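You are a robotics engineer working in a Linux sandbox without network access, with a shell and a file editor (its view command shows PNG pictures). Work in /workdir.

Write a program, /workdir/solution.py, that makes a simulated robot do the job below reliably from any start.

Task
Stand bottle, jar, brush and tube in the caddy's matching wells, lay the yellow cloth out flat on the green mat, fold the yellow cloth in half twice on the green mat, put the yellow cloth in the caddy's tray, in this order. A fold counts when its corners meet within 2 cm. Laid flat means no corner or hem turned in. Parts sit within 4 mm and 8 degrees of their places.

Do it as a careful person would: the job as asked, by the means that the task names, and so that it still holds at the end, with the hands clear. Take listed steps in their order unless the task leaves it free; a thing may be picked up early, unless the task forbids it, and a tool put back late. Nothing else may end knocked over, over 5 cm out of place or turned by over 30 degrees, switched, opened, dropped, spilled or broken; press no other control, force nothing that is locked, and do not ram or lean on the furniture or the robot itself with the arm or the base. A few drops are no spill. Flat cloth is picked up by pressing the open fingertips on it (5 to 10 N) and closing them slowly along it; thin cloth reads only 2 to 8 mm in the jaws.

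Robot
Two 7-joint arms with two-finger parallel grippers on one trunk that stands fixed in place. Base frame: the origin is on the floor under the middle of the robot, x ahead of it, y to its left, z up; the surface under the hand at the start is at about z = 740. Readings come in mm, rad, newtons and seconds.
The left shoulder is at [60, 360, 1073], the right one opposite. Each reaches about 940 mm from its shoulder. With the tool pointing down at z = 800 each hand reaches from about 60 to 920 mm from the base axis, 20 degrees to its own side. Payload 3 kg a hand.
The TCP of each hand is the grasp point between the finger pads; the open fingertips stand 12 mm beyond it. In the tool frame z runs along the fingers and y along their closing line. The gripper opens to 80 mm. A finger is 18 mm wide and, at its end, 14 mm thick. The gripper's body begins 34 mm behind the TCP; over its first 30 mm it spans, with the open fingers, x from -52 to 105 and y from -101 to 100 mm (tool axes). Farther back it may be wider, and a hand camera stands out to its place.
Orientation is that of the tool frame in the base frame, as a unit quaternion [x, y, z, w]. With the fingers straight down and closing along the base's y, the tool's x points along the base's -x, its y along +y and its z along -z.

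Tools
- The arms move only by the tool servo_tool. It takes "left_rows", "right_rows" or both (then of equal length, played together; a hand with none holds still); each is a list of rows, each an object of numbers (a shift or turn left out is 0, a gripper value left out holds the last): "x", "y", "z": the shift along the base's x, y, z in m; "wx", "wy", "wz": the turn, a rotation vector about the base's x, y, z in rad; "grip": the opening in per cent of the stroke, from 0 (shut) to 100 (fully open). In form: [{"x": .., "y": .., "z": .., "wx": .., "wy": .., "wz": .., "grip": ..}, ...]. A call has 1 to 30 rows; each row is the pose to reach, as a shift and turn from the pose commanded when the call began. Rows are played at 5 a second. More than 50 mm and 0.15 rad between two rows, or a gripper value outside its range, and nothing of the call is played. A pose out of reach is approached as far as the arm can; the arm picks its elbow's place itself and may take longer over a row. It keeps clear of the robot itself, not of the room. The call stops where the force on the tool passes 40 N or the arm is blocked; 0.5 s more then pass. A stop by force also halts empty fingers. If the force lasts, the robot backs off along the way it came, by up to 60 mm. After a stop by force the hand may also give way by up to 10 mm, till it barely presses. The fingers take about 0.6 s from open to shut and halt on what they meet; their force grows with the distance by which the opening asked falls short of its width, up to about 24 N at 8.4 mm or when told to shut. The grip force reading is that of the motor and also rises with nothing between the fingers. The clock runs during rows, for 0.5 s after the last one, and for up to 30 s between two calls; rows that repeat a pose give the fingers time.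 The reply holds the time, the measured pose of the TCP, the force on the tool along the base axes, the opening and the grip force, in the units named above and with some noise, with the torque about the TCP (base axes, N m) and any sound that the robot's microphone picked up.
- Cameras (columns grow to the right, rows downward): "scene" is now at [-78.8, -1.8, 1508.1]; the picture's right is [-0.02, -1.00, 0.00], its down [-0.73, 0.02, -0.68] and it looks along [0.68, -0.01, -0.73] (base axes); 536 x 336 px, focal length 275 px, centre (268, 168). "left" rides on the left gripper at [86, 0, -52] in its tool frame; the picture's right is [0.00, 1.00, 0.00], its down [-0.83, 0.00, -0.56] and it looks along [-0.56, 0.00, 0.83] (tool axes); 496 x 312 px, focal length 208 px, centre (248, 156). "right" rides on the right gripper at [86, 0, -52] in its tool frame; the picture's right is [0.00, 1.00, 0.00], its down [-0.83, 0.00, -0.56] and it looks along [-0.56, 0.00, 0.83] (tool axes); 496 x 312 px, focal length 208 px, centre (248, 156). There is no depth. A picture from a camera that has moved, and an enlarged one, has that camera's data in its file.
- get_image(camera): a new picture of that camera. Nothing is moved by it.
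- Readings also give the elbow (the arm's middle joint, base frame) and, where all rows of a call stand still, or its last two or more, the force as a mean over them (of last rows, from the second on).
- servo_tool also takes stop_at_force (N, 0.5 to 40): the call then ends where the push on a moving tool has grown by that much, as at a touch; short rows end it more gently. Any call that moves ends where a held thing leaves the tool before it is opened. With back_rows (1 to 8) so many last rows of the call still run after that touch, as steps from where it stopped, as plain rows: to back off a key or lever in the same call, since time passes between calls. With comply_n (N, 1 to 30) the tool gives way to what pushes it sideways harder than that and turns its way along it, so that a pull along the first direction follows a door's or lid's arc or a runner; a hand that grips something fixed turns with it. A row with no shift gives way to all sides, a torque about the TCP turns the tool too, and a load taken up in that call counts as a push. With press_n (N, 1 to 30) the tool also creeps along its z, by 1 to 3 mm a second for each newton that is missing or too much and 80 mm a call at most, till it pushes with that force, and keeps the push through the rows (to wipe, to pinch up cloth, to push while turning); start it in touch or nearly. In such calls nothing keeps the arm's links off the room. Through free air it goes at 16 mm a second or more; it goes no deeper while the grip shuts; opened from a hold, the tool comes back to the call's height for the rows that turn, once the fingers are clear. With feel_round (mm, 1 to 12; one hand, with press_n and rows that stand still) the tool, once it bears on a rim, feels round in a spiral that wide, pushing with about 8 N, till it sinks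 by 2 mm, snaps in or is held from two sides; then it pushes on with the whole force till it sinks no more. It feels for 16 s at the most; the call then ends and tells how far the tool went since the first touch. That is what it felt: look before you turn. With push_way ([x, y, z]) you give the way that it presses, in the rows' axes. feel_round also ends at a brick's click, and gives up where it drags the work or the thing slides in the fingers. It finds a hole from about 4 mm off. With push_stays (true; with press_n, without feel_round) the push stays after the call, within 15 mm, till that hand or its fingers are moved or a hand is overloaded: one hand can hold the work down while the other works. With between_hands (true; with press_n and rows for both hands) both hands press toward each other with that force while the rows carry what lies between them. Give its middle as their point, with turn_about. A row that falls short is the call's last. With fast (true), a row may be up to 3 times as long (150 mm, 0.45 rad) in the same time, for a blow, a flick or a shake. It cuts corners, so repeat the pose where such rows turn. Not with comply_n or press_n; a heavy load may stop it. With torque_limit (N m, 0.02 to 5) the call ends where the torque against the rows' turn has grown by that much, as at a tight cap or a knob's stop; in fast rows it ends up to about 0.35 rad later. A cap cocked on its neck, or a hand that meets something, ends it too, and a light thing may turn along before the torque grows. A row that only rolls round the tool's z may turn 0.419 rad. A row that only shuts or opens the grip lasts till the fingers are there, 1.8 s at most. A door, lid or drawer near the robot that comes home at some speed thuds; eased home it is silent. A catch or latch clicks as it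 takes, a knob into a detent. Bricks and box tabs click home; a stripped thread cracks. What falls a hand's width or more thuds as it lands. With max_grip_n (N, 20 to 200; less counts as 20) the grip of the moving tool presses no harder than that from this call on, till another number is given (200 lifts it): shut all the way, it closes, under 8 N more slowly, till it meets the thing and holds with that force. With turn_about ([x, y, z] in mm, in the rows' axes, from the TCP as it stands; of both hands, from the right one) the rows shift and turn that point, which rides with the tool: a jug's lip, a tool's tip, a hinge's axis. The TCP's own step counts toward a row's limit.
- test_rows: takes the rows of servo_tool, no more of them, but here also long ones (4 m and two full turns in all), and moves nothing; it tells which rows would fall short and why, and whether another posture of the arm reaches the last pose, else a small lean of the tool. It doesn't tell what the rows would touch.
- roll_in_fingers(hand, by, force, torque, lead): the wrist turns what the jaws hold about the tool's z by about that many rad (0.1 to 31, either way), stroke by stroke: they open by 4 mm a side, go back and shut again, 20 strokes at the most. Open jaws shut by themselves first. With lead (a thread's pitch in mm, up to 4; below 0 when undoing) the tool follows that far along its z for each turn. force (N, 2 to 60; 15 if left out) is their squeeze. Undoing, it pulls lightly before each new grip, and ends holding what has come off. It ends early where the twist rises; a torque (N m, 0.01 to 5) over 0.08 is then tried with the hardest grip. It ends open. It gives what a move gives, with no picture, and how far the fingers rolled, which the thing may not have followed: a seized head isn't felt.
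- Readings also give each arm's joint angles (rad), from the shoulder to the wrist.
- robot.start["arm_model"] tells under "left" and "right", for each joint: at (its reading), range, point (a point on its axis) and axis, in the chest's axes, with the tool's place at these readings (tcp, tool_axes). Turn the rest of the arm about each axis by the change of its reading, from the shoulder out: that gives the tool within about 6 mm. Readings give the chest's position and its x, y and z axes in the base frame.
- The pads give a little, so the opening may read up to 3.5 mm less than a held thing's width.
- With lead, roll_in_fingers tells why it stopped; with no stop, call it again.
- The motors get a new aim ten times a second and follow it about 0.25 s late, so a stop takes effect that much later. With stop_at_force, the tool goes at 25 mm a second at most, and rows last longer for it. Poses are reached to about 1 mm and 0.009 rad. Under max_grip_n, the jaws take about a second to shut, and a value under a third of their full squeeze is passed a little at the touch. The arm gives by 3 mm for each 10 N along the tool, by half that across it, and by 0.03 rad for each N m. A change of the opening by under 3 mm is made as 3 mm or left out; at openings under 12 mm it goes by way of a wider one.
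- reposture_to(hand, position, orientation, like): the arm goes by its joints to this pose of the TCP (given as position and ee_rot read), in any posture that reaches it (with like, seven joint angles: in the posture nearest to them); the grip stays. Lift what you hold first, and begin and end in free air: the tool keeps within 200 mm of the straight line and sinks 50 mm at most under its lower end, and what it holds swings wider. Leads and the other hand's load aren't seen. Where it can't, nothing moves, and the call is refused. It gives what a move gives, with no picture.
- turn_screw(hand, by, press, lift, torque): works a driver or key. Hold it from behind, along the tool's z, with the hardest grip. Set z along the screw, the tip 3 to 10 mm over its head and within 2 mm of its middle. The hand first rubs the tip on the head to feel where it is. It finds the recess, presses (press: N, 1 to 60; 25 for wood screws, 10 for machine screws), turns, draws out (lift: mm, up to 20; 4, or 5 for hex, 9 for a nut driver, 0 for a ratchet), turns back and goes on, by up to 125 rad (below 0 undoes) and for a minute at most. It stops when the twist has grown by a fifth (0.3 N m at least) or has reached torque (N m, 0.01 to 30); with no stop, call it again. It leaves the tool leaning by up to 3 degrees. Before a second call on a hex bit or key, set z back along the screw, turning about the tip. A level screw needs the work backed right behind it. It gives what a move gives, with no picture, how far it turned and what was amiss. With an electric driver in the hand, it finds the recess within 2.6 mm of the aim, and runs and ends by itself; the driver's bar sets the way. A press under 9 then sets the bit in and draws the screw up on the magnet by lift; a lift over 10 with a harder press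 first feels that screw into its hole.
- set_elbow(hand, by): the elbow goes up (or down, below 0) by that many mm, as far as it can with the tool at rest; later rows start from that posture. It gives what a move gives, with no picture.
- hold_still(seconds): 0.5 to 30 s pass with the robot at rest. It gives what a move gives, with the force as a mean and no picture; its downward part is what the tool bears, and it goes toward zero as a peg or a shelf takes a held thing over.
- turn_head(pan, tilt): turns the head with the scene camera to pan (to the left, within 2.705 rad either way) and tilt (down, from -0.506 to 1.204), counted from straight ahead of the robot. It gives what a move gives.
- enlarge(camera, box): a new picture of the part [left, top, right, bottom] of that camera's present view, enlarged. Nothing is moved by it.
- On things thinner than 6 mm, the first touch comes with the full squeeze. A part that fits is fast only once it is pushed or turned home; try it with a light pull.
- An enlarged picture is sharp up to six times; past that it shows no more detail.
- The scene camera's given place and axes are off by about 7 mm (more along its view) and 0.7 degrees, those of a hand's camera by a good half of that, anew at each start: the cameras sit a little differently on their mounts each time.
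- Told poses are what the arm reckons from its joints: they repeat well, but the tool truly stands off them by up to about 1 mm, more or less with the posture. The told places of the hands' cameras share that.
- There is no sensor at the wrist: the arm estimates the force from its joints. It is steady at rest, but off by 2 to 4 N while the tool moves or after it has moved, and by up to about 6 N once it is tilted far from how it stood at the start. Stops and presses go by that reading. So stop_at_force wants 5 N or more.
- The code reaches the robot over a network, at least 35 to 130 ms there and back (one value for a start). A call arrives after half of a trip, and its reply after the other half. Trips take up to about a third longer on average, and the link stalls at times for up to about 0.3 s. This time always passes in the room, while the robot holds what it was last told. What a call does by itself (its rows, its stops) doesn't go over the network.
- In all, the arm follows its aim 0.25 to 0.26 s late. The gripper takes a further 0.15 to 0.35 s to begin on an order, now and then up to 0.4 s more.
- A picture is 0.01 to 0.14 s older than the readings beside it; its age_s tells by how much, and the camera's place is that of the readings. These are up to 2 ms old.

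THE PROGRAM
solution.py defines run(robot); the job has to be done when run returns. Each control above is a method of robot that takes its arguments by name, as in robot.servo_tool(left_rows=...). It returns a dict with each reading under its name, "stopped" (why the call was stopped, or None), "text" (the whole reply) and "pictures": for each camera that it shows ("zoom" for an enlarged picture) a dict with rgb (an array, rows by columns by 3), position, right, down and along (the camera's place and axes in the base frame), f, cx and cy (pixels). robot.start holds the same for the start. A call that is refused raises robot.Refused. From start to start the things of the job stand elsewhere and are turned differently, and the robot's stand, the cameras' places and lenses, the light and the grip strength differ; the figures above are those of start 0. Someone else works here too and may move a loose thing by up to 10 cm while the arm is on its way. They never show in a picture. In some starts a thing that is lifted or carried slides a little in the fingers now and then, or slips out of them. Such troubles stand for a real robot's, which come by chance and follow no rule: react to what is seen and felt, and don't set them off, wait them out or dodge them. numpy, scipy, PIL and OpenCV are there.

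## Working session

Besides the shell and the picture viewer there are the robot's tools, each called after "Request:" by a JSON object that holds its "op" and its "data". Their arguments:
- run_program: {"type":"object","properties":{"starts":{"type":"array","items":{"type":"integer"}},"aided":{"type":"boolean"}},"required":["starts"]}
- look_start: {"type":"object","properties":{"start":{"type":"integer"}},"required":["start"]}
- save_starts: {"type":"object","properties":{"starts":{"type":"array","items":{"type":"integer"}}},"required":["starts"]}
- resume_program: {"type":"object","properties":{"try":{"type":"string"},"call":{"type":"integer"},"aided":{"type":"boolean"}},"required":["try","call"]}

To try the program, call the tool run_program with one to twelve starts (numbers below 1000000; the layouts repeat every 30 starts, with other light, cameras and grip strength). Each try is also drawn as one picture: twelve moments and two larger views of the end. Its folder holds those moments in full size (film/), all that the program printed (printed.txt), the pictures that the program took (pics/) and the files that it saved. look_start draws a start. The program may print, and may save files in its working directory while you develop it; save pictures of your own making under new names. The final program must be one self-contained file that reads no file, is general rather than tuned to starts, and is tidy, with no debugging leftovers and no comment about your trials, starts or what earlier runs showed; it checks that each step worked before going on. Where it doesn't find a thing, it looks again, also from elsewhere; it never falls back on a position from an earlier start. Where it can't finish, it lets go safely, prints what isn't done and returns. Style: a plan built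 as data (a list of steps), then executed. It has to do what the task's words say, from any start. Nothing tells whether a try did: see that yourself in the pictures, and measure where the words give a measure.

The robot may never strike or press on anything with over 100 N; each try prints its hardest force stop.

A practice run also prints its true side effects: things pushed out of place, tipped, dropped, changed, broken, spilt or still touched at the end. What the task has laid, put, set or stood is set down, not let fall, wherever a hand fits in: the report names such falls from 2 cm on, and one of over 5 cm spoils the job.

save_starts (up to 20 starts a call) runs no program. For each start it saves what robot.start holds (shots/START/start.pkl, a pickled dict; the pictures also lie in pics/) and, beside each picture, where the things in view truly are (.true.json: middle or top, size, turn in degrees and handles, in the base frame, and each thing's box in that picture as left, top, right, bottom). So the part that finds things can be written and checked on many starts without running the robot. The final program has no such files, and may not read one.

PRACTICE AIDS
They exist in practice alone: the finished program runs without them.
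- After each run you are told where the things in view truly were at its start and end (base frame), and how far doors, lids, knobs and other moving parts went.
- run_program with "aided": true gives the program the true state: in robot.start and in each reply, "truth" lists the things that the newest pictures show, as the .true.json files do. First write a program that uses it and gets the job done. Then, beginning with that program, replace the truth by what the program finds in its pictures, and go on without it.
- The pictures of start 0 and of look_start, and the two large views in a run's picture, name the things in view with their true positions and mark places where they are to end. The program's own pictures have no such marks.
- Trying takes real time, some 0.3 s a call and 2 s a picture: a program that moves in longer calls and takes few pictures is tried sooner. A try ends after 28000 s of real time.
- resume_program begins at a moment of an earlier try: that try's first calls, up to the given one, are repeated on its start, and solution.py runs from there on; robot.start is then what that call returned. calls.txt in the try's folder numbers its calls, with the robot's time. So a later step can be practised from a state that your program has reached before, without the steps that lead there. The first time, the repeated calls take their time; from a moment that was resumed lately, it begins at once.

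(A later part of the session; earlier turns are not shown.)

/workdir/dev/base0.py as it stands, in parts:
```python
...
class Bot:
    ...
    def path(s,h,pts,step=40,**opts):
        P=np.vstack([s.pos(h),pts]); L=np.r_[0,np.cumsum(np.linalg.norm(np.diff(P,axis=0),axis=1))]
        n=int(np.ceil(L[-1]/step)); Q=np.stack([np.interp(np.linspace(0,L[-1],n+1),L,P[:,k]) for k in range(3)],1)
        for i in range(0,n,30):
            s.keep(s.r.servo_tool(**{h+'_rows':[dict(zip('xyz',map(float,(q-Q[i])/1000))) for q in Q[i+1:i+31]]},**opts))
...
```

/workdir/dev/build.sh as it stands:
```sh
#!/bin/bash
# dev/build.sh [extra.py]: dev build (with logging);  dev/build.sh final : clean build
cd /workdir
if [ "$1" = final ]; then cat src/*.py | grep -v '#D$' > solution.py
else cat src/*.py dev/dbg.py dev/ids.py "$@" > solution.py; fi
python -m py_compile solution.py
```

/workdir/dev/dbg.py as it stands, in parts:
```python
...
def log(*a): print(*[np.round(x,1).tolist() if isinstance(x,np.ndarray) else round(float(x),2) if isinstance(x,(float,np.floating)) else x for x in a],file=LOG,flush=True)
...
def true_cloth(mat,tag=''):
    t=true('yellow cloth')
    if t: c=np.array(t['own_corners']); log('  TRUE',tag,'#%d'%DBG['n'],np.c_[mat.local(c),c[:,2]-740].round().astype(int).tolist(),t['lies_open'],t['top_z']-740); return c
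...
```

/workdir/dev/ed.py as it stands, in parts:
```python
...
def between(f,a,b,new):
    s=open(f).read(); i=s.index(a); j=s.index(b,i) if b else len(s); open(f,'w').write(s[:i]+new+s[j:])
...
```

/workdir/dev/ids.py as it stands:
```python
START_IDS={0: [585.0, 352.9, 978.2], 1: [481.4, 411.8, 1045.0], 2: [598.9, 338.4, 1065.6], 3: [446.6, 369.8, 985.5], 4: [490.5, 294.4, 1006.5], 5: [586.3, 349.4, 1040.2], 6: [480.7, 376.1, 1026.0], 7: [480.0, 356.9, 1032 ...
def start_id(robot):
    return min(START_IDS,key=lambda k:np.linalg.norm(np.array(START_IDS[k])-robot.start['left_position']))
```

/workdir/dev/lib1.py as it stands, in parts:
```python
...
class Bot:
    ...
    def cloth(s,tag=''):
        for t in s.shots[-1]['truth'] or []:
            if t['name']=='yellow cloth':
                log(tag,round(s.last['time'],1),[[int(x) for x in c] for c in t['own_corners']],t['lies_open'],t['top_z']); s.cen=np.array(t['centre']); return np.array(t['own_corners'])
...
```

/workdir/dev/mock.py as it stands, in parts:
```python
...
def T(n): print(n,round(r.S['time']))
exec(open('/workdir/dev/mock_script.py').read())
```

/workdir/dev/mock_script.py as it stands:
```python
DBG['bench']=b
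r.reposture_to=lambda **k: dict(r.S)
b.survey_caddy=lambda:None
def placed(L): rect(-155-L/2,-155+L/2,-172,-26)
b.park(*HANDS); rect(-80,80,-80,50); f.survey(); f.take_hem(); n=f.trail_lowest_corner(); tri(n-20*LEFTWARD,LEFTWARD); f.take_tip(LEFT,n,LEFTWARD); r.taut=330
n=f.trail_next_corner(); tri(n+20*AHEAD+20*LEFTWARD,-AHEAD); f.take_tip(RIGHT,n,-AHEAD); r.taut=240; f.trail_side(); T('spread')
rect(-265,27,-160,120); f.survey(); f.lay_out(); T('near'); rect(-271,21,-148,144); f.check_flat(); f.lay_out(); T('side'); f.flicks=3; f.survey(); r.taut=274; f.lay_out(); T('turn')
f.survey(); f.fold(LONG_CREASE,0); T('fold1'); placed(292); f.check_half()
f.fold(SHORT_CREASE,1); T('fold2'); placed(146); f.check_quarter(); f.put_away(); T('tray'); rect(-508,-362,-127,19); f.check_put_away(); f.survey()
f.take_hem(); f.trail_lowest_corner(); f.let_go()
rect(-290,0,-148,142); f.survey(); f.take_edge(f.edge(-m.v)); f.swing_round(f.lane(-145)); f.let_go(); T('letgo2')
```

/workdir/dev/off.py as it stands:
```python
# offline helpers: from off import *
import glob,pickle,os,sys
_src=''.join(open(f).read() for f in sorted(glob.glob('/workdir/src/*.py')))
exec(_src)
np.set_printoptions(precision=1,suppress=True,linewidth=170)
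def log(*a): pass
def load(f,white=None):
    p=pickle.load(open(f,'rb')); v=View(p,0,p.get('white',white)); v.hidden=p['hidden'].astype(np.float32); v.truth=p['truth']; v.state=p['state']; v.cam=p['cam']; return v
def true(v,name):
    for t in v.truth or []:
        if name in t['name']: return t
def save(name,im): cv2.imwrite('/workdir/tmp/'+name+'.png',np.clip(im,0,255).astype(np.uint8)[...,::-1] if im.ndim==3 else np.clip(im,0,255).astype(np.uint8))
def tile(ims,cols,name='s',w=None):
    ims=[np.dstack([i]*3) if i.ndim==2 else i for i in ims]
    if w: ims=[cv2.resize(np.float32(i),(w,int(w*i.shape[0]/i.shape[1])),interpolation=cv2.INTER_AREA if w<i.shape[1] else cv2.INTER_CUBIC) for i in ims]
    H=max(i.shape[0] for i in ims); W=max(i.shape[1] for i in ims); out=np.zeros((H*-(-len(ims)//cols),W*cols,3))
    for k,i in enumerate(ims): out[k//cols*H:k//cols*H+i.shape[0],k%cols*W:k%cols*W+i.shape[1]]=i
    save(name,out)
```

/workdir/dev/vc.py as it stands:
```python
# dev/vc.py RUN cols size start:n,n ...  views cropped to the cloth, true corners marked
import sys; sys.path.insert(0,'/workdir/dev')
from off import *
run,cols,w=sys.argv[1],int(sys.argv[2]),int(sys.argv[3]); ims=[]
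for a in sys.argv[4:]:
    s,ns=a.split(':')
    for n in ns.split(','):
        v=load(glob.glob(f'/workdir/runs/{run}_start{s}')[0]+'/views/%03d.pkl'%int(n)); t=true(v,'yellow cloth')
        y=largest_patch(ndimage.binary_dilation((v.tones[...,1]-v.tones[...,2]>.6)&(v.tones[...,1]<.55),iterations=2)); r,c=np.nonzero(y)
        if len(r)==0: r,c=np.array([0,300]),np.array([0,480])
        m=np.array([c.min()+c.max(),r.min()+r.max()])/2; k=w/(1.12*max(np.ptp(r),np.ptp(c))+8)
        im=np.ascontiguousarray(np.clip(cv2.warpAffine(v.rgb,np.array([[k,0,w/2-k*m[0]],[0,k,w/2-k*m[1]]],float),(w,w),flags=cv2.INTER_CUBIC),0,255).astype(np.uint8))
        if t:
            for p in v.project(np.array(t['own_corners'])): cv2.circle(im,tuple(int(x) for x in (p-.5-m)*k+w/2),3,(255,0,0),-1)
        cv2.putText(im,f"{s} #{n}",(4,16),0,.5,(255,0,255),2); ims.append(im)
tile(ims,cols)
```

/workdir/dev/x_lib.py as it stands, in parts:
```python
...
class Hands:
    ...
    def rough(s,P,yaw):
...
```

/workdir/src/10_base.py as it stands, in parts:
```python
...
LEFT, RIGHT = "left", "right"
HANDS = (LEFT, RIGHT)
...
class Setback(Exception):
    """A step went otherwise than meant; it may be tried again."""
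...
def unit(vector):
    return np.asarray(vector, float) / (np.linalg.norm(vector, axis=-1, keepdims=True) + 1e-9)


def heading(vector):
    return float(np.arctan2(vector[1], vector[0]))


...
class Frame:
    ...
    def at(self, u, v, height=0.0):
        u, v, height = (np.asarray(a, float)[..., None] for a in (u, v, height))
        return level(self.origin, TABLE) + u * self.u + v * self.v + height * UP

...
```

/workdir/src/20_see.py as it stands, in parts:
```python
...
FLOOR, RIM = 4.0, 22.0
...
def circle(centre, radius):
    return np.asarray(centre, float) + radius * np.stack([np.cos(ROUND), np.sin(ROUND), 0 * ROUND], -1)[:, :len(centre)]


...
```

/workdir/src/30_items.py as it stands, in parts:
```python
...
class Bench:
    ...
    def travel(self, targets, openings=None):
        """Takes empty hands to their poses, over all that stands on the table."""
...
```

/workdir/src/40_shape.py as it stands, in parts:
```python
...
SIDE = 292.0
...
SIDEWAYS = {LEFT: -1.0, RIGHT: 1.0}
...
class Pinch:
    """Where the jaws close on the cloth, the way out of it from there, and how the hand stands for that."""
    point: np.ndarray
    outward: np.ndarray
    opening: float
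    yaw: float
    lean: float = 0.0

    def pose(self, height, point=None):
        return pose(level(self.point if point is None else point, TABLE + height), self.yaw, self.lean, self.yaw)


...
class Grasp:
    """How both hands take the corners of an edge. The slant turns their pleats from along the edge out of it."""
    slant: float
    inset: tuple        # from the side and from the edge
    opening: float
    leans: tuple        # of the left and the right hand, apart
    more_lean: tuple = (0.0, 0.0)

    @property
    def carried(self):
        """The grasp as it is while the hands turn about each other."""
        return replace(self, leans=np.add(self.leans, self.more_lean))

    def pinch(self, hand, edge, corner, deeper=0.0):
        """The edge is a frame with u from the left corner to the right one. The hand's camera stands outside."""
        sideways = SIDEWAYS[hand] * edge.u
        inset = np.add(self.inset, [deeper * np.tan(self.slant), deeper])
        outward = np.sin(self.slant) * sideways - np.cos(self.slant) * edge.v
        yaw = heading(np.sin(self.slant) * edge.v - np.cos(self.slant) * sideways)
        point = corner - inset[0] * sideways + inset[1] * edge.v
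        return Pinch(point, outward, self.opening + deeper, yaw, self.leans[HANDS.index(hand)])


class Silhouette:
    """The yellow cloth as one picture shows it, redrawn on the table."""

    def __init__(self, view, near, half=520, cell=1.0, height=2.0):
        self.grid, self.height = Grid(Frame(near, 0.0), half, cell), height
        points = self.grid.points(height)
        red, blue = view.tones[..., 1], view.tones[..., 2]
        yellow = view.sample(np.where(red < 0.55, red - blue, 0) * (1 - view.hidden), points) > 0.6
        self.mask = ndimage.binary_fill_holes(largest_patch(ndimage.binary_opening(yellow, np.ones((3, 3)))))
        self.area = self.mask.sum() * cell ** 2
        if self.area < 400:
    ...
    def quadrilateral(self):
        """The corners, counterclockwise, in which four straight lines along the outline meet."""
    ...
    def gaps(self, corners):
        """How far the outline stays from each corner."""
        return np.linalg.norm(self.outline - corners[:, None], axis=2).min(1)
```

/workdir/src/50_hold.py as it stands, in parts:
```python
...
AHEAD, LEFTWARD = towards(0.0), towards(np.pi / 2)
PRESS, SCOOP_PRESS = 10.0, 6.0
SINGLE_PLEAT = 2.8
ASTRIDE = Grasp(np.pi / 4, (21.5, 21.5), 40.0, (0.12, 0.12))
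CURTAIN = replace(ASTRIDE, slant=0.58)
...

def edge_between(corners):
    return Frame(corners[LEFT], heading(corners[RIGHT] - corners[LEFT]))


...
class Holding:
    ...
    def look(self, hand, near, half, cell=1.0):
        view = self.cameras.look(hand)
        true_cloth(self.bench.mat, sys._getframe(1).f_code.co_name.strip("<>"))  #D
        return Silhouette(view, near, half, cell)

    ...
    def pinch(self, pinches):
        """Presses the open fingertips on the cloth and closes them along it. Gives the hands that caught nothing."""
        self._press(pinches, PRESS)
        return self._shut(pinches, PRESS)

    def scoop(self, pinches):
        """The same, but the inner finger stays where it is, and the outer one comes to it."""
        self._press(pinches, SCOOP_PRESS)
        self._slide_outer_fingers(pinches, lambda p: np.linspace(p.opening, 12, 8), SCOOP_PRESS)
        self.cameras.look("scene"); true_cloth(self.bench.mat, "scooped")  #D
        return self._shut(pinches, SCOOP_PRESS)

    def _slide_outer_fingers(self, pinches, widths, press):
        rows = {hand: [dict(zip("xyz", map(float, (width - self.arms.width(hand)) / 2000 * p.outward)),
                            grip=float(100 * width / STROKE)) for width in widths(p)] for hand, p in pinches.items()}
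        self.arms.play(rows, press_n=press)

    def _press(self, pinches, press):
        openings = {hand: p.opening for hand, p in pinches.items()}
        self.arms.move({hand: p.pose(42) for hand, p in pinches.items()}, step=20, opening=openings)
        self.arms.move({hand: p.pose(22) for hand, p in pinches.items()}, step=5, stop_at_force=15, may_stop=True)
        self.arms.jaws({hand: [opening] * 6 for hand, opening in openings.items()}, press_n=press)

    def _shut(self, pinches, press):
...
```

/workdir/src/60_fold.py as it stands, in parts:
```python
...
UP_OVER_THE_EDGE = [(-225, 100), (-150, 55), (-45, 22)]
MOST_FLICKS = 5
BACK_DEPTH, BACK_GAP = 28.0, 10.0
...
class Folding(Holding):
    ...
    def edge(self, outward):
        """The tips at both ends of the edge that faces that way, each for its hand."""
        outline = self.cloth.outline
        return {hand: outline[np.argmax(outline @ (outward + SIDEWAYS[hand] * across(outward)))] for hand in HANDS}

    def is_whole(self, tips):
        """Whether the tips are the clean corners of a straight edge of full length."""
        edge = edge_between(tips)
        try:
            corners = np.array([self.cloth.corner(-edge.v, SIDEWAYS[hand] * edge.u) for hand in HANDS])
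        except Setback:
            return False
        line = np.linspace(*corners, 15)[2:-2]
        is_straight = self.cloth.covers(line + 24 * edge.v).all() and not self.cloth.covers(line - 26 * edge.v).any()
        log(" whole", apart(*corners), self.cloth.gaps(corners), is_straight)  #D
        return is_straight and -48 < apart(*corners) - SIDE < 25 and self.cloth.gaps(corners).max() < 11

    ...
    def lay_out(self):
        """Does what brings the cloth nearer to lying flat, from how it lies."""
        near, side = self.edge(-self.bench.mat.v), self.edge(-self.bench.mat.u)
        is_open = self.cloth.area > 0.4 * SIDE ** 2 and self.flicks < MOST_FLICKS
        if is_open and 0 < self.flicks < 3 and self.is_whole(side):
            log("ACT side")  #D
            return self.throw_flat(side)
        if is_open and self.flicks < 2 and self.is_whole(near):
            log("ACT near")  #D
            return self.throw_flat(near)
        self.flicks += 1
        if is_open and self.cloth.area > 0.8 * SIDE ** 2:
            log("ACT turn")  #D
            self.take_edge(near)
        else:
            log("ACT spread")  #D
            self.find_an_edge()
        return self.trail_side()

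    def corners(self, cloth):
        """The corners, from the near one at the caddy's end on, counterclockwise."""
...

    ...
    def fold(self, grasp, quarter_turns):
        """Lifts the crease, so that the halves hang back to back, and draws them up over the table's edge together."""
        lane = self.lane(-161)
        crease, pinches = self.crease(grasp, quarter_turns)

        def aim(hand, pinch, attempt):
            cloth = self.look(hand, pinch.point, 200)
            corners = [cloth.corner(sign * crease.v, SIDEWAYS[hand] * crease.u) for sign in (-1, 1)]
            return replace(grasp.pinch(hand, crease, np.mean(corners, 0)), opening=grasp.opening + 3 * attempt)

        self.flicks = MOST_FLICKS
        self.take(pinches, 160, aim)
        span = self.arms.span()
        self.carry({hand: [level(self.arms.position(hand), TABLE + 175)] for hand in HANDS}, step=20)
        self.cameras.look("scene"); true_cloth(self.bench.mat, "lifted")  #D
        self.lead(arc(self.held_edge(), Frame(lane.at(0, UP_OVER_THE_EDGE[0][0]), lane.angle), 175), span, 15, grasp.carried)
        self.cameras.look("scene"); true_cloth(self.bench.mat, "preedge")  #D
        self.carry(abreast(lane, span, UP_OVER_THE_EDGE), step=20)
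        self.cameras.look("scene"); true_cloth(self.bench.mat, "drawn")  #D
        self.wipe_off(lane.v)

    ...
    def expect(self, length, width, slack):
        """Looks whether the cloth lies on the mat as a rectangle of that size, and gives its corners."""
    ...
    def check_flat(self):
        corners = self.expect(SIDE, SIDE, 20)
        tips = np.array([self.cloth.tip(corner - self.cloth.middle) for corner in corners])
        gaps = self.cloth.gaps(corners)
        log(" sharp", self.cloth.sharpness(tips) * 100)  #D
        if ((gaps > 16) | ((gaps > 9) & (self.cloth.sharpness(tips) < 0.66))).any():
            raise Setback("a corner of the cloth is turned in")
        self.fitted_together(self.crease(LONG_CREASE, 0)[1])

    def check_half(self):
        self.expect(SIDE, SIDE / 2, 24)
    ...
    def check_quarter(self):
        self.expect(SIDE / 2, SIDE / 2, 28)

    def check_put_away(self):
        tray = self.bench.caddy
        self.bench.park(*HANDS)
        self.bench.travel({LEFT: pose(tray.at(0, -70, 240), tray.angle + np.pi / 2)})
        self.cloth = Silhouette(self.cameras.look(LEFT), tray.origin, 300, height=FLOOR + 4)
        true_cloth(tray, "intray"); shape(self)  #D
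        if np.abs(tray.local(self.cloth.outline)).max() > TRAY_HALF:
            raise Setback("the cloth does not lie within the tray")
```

```bash
cd /workdir; cat > dev/f1.py <<'EOF'
# fold results by layer
import sys,re,glob,ast,numpy as np
np.set_printoptions(precision=0,suppress=True)
T=lambda l:np.array(ast.literal_eval(re.search(r'\[\[.*\]\]',l)[0]))
for run in sys.argv[1:]:
  for d in sorted(glob.glob(f'/workdir/runs/{run}_*')):
    L=open(d+'/log.txt').read().splitlines()
    for i,l in enumerate(L):
        if l.startswith('DONE') and 'flat' in l:
            j=max(k for k in range(i) if 'TRUE survey' in L[k]); t=T(L[j]); sh=[x for x in L[j:i] if x.startswith(' shape [')][0]
            q=np.array(ast.literal_eval(re.search(r'\[\[.*?\]\]',sh)[0])); o=np.linalg.norm(q[:,None]-t[None,:,:2],axis=2).argmin(1)
            s=[x for x in L[i:] if 'TRUE survey' in x]; p=[x.split() for x in L[i:] if x.startswith(' pinch')][:2]
            if not s: continue
            f=T(s[0])[o]; t=t[o]
            print(d.split('/')[-1],'flat',*[str(x) for x in (t-np.c_[q,[0]*4]).astype(int).tolist()],'| top-bottom L',f[0]-f[3],'R',f[1]-f[2],'vmin',f[:,1].min(),s[0].split()[2])
EOF
python dev/f1.py 031 032 | sed 's/, /,/g'
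```

```text
031_start0 flat [3,1,15] [0,-1,1] [-3,-4,5] [4,-13,1] | top-bottom L [ 6  0 15] R [-1 -2  1] vmin -170 #102
031_start13 flat [9,-1,7] [2,1,7] [-1,-11,15] [4,2,9] | top-bottom L [10 -5  7] R [ 2 -3  6] vmin -177 #129
031_start17 flat [6,2,5] [5,4,7] [1,0,9] [2,1,2] | top-bottom L [ 3 -3  7] R [-1 -3  6] vmin -170 #81
031_start2 flat [-3,-4,9] [2,3,4] [1,-3,1] [4,-8,3] | top-bottom L [13 -7  9] R [ 5 -2  4] vmin -169 #74
031_start4 flat [5,-6,2] [1,5,4] [-1,-3,1] [-2,-6,1] | top-bottom L [ 16 -15   2] R [ 9 -2 -1] vmin -173 #121
031_start5 flat [3,7,1] [12,10,7] [2,-4,4] [-1,-1,1] | top-bottom L [ 16 -11  -2] R [8 1 5] vmin -168 #92
031_start5 flat [-1,3,1] [11,5,1] [-9,-12,13] [-1,6,7] | top-bottom L [ 8 -5  1] R [5 0 3] vmin -175 #124
031_start7 flat [6,1,10] [0,6,8] [1,0,2] [1,5,2] | top-bottom L [ 6 -4 10] R [-2 -5  4] vmin -173 #70
031_start8 flat [3,3,6] [-17,3,1] [-1,0,5] [-1,-3,11] | top-bottom L [ -6 -34   5] R [-10 -35   9] vmin -184 #66
031_start9 flat [5,3,4] [0,9,1] [-3,2,1] [-2,-5,2] | top-bottom L [ 9 -5  2] R [2 0 1] vmin -170 #61
032_start13 flat [3,-3,7] [3,5,6] [-2,-5,2] [9,0,1] | top-bottom L [ 1 -6  8] R [-1 -5  0] vmin -176 #56
032_start17 flat [-1,8,8] [2,6,5] [1,5,1] [0,-5,6] | top-bottom L [ 9 -6 10] R [3 2 4] vmin -170 #47
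032_start7 flat [-3,3,6] [2,-3,1] [3,2,1] [-1,-5,11] | top-bottom L [9 3 8] R [ 4 -5  0] vmin -174 #43
032_start8 flat [-6,10,11] [-6,0,3] [-2,5,3] [-2,-4,9] | top-bottom L [ 18 -35   6] R [13 -1  0] vmin -182 #43
032_start9 flat [-1,2,5] [0,3,2] [-2,1,2] [-3,-5,3] | top-bottom L [ 9 -5  4] R [3 0 2] vmin -170 #58
```

```bash
cd /workdir; python dev/vc.py 037 2 620 9:11,20
```

```text
(no output)
```

View /workdir/tmp/s.png

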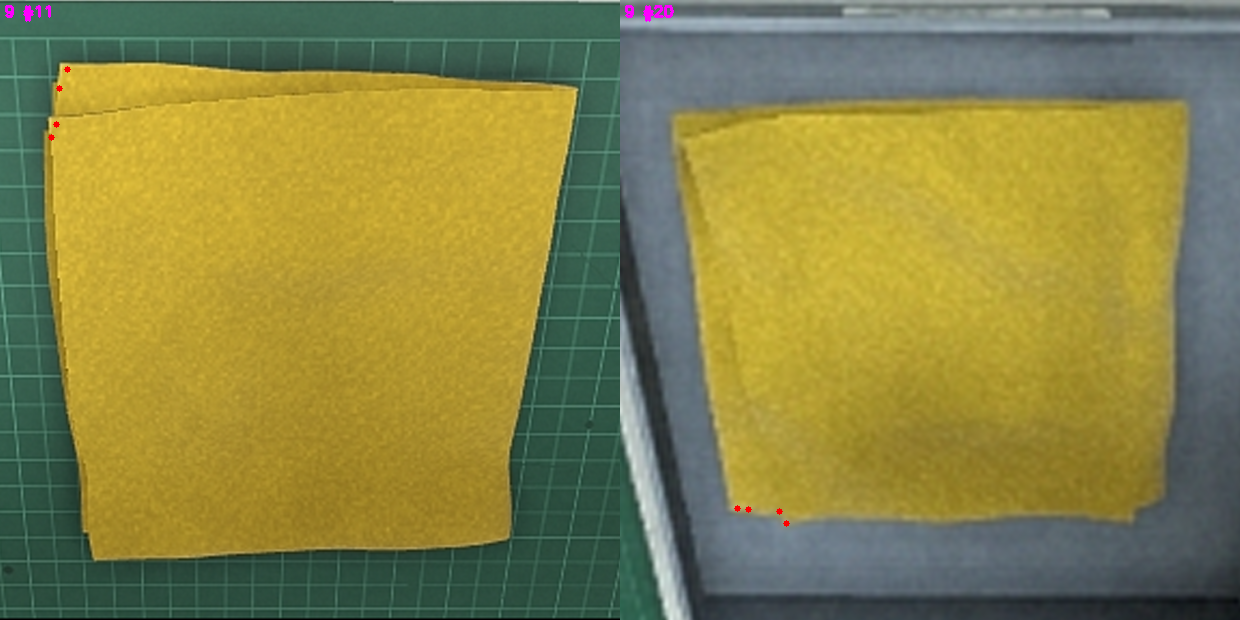

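```bash
cd /workdir; cat > tmp/e.py <<'EOF'
import sys; sys.path.insert(0,'/workdir/dev'); from ed import *
sub(H,"""    yaw: float
    lean: float = 0.0

    def pose""","""    yaw: float
    lean: float = 0.0
    press: float = 10.0

    def pose""")
between(H,"    slant: float\n","    @property\n    def carried","""    slant: float
    inset: float        # from the sides
    depths: tuple       # from the edge, of the left and the right hand
    opening: float
    leans: tuple        # of the left and the right hand, apart
    more_lean: tuple = (0.0, 0.0)
    press: float = 10.0

""")
between(H,"        sideways = SIDEWAYS[hand] * edge.u\n","\n\nclass Silhouette","""        sideways, index = SIDEWAYS[hand] * edge.u, HANDS.index(hand)
        outward = np.sin(self.slant) * sideways - np.cos(self.slant) * edge.v
        yaw = heading(np.sin(self.slant) * edge.v - np.cos(self.slant) * sideways)
        point = corner - (self.inset + deeper * np.tan(self.slant)) * sideways + (self.depths[index] + deeper) * edge.v
        return Pinch(point, outward, self.opening + deeper, yaw, self.leans[index], self.press)
""")
sub(K,"PRESS, SCOOP_PRESS = 10.0, 6.0\n","")
between(K,"ASTRIDE = ","\n\ndef edge_between","""ASTRIDE = Grasp(np.pi / 4, 21.5, (21.5, 21.5), 40.0, (0.12, 0.12))
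CURTAIN = replace(ASTRIDE, slant=0.58)
LONG_CREASE = Grasp(0.0, 16.0, (-3.5, 0.0), 50.0, (0.0, 0.0))
SHORT_CREASE = Grasp(0.0, 13.0, (-1.5, -1.5), 70.0, (0.1, 0.36), (0.12, 0.05))
""")
sub(K,"""        self._press(pinches, PRESS)
        return self._shut(pinches, PRESS)
""","""        press = min(p.press for p in pinches.values())
        self._press(pinches, press)
        return self._shut(pinches, press)
""")
sub(K,"""        self._press(pinches, SCOOP_PRESS)
        self._slide_outer_fingers(pinches, lambda p: np.linspace(p.opening, 12, 8), SCOOP_PRESS)""","""        self._press(pinches, press)
        self._slide_outer_fingers(pinches, lambda p: np.linspace(p.opening, 12, 8), press)""")
sub(K,"def scoop(self, pinches):","def scoop(self, pinches, press=6.0):")
sub(K,"self._shut(pinches, SCOOP_PRESS)","self._shut(pinches, press)")
sub(F,"MOST_FLICKS = 5","MOST_FLICKS = 6")
sub(F,"""        log(" whole", apart""","""        if self.cloth.area > 0.85 * SIDE ** 2:
            with suppress(Setback):
                square = self.cloth.quadrilateral()
                nearest = np.argmin(np.linalg.norm(square - corners[:, None], axis=2), axis=1)
                log(" square gaps", self.cloth.gaps(square[nearest]))  #D
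                if self.cloth.gaps(square[nearest]).max() > 14:
                    return False
        log(" whole", apart""")
sub(F,"if is_open and 0 < self.flicks < 3 and self.is_whole(side):","if is_open and self.flicks > 0 and self.is_whole(side):")
sub(F,"if is_open and self.flicks < 2 and self.is_whole(near):","if is_open and self.is_whole(near):")
sub(F,"""        if is_open and self.cloth.area > 0.8 * SIDE ** 2:""","""        if self.flicks < MOST_FLICKS + 2 and self.cloth.area > 0.8 * SIDE ** 2:""")
sub(F,"        self.flicks = MOST_FLICKS\n","        self.flicks = MOST_FLICKS + 2\n")
sub(F,"""            raise Setback("a corner of the cloth is turned in")
""","""            raise Setback("a corner of the cloth is turned in")
        if self.cloth.area < 0.965 * SIDE ** 2:
            raise Setback("the cloth lies in pleats")
""")
sub(F,"""        self.expect(SIDE / 2, SIDE / 2, 28)
""","""        self.expect(SIDE / 2, SIDE / 2, 28)
        close_ups(self, RIGHT, 1)  #D
""")
sub(F,"""        self.cloth = Silhouette(self.cameras.look(LEFT), tray.origin, 300, height=FLOOR + 4)
""","""        rough = Silhouette(self.cameras.look(LEFT), tray.origin, 300, height=FLOOR + 4)
        margins = rough.outline + 30 * unit(rough.outline - rough.middle)
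        self.cloth = Silhouette(self.cameras.look(LEFT, margins), rough.middle, 300, height=FLOOR + 4)
""")
sub(F,"        self.bench.travel({LEFT: pose(tray.at(0, -70, 240), tray.angle + np.pi / 2)})","        self.bench.travel({LEFT: pose(tray.at(0, -20, 240), tray.angle + np.pi / 2)})")
EOF
python tmp/e.py
cat >> dev/dbg.py <<'EOF'
def close_ups(f,hand,k):
    c=f.corners(f.cloth)[k]; f.cameras.look(hand,circle(c,45)); true_cloth(f.bench.mat,'closeup')
LOOPS=0
_trimmed=trimmed
def trimmed(plan,bench,folding):
    p=_trimmed(plan,bench,folding)
    return p+[replace(s) for k in range(LOOPS) for s in plan[5:10]]
EOF
cat > dev/x_cloth.py <<'EOF'
TIME_LIMIT=1250; LOOPS=3
def VARIANT(s):
    k=[0,1,2,3,4,5,7,8,9,13,17,24].index(s)%4
    return {'SHORT_CREASE':replace(SHORT_CREASE,opening=[70.,56.][k%2],press=[10.,18.][k//2]),'LONG_CREASE':replace(LONG_CREASE,opening=[50.,44.][k%2])}
EOF
dev/build.sh dev/x_cloth.py; cat dev/mock.py | head -30; python dev/mock.py 2>&1 | tail -15
```

```text
# smoke test of the motion code with a kinematic stand-in: python dev/mock.py [dx dy]
import sys,os,pickle; os.makedirs('/workdir/tmp/mock',exist_ok=True); os.chdir('/workdir/tmp/mock')
exec(open('/workdir/solution.py').read())
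def keep(*a): pass
DBG['sid']=0
class Fake:
    class Refused(Exception): pass
    def __init__(s):
        s.start=pickle.load(open('/workdir/shots/0/start.pkl','rb')); s.S={k:v for k,v in s.start.items() if k not in('pictures','arm_model')}; s.S.update(stopped=None,text=''); s.poly=None; s.least=1e9; s.taut=240
    def servo_tool(s,left_rows=None,right_rows=None,**o):
        n=0; P={}
        for h,rows in ((LEFT,left_rows),(RIGHT,right_rows)):
            if not rows: continue
            assert 1<=len(rows)<=30 and n in(0,len(rows)); n=len(rows); k=3 if o.get('fast') else 1
            A=np.array([[0]*6]+[[r.get(c,0) for c in('x','y','z','wx','wy','wz')] for r in rows],float)
            assert np.linalg.norm(np.diff(A[:,:3],axis=0),axis=1).max()<=.05*k,'row too long'
            R=Rotation.from_rotvec(A[:,3:]); assert (R[1:]*R[:-1].inv()).magnitude().max()<=.15*k,'row turns too far'
            s.S[h+'_position']=list(np.array(s.S[h+'_position'])+1000*A[-1,:3]); s.S[h+'_ee_rot']=list((R[-1]*Rotation.from_quat(s.S[h+'_ee_rot'])).as_quat())
            if o.get('press_n'): s.S[h+'_position'][2]=754
            g=[r['grip'] for r in rows if 'grip' in r]
            if g: assert 0<=min(g) and max(g)<=100; s.S[h+'_gripper_width']=max(g[-1]*.8,2.2); s.S[h+'_grip_force']=24*(g[-1]==0)
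        if o.get('stop_at_force')==6 and right_rows and abs(right_rows[-1].get('z',0))<1e-6:
            d=np.subtract(s.S['right_position'],s.S['left_position']); s.S['right_position']=list(s.S['left_position']+unit(d)*s.taut); return dict(s.S,stopped='force')
        s.S['time']+=n*.2+.5; return dict(s.S)
    def hold_still(s,seconds): s.S['time']+=seconds; return dict(s.S)
    def pic(s,camera):
        if camera=='scene': p=dict(s.start['pictures']['scene'])
        else:
            R=Rotation.from_quat(s.S[camera+'_ee_rot']); p=dict(position=s.S[camera+'_position']+R.apply([86,0,-52]),right=R.apply([0,1,0]),down=R.apply([-.829,0,-.559]),along=R.apply([-.559,0,.829]),f=208,cx=248,cy=156,rgb=np.zeros((312,496,3)))
        v=View(p,0,np.ones(3)); px=np.stack(np.meshgrid(np.arange(v.rgb.shape[1]),np.arange(v.rgb.shape[0])),-1)+.5; X=v.on_level(px,742)[...,:2]
spread 71
near 102
side 135
turn 168
fold1 199
fold2 232
tray 264
letgo2 335
```

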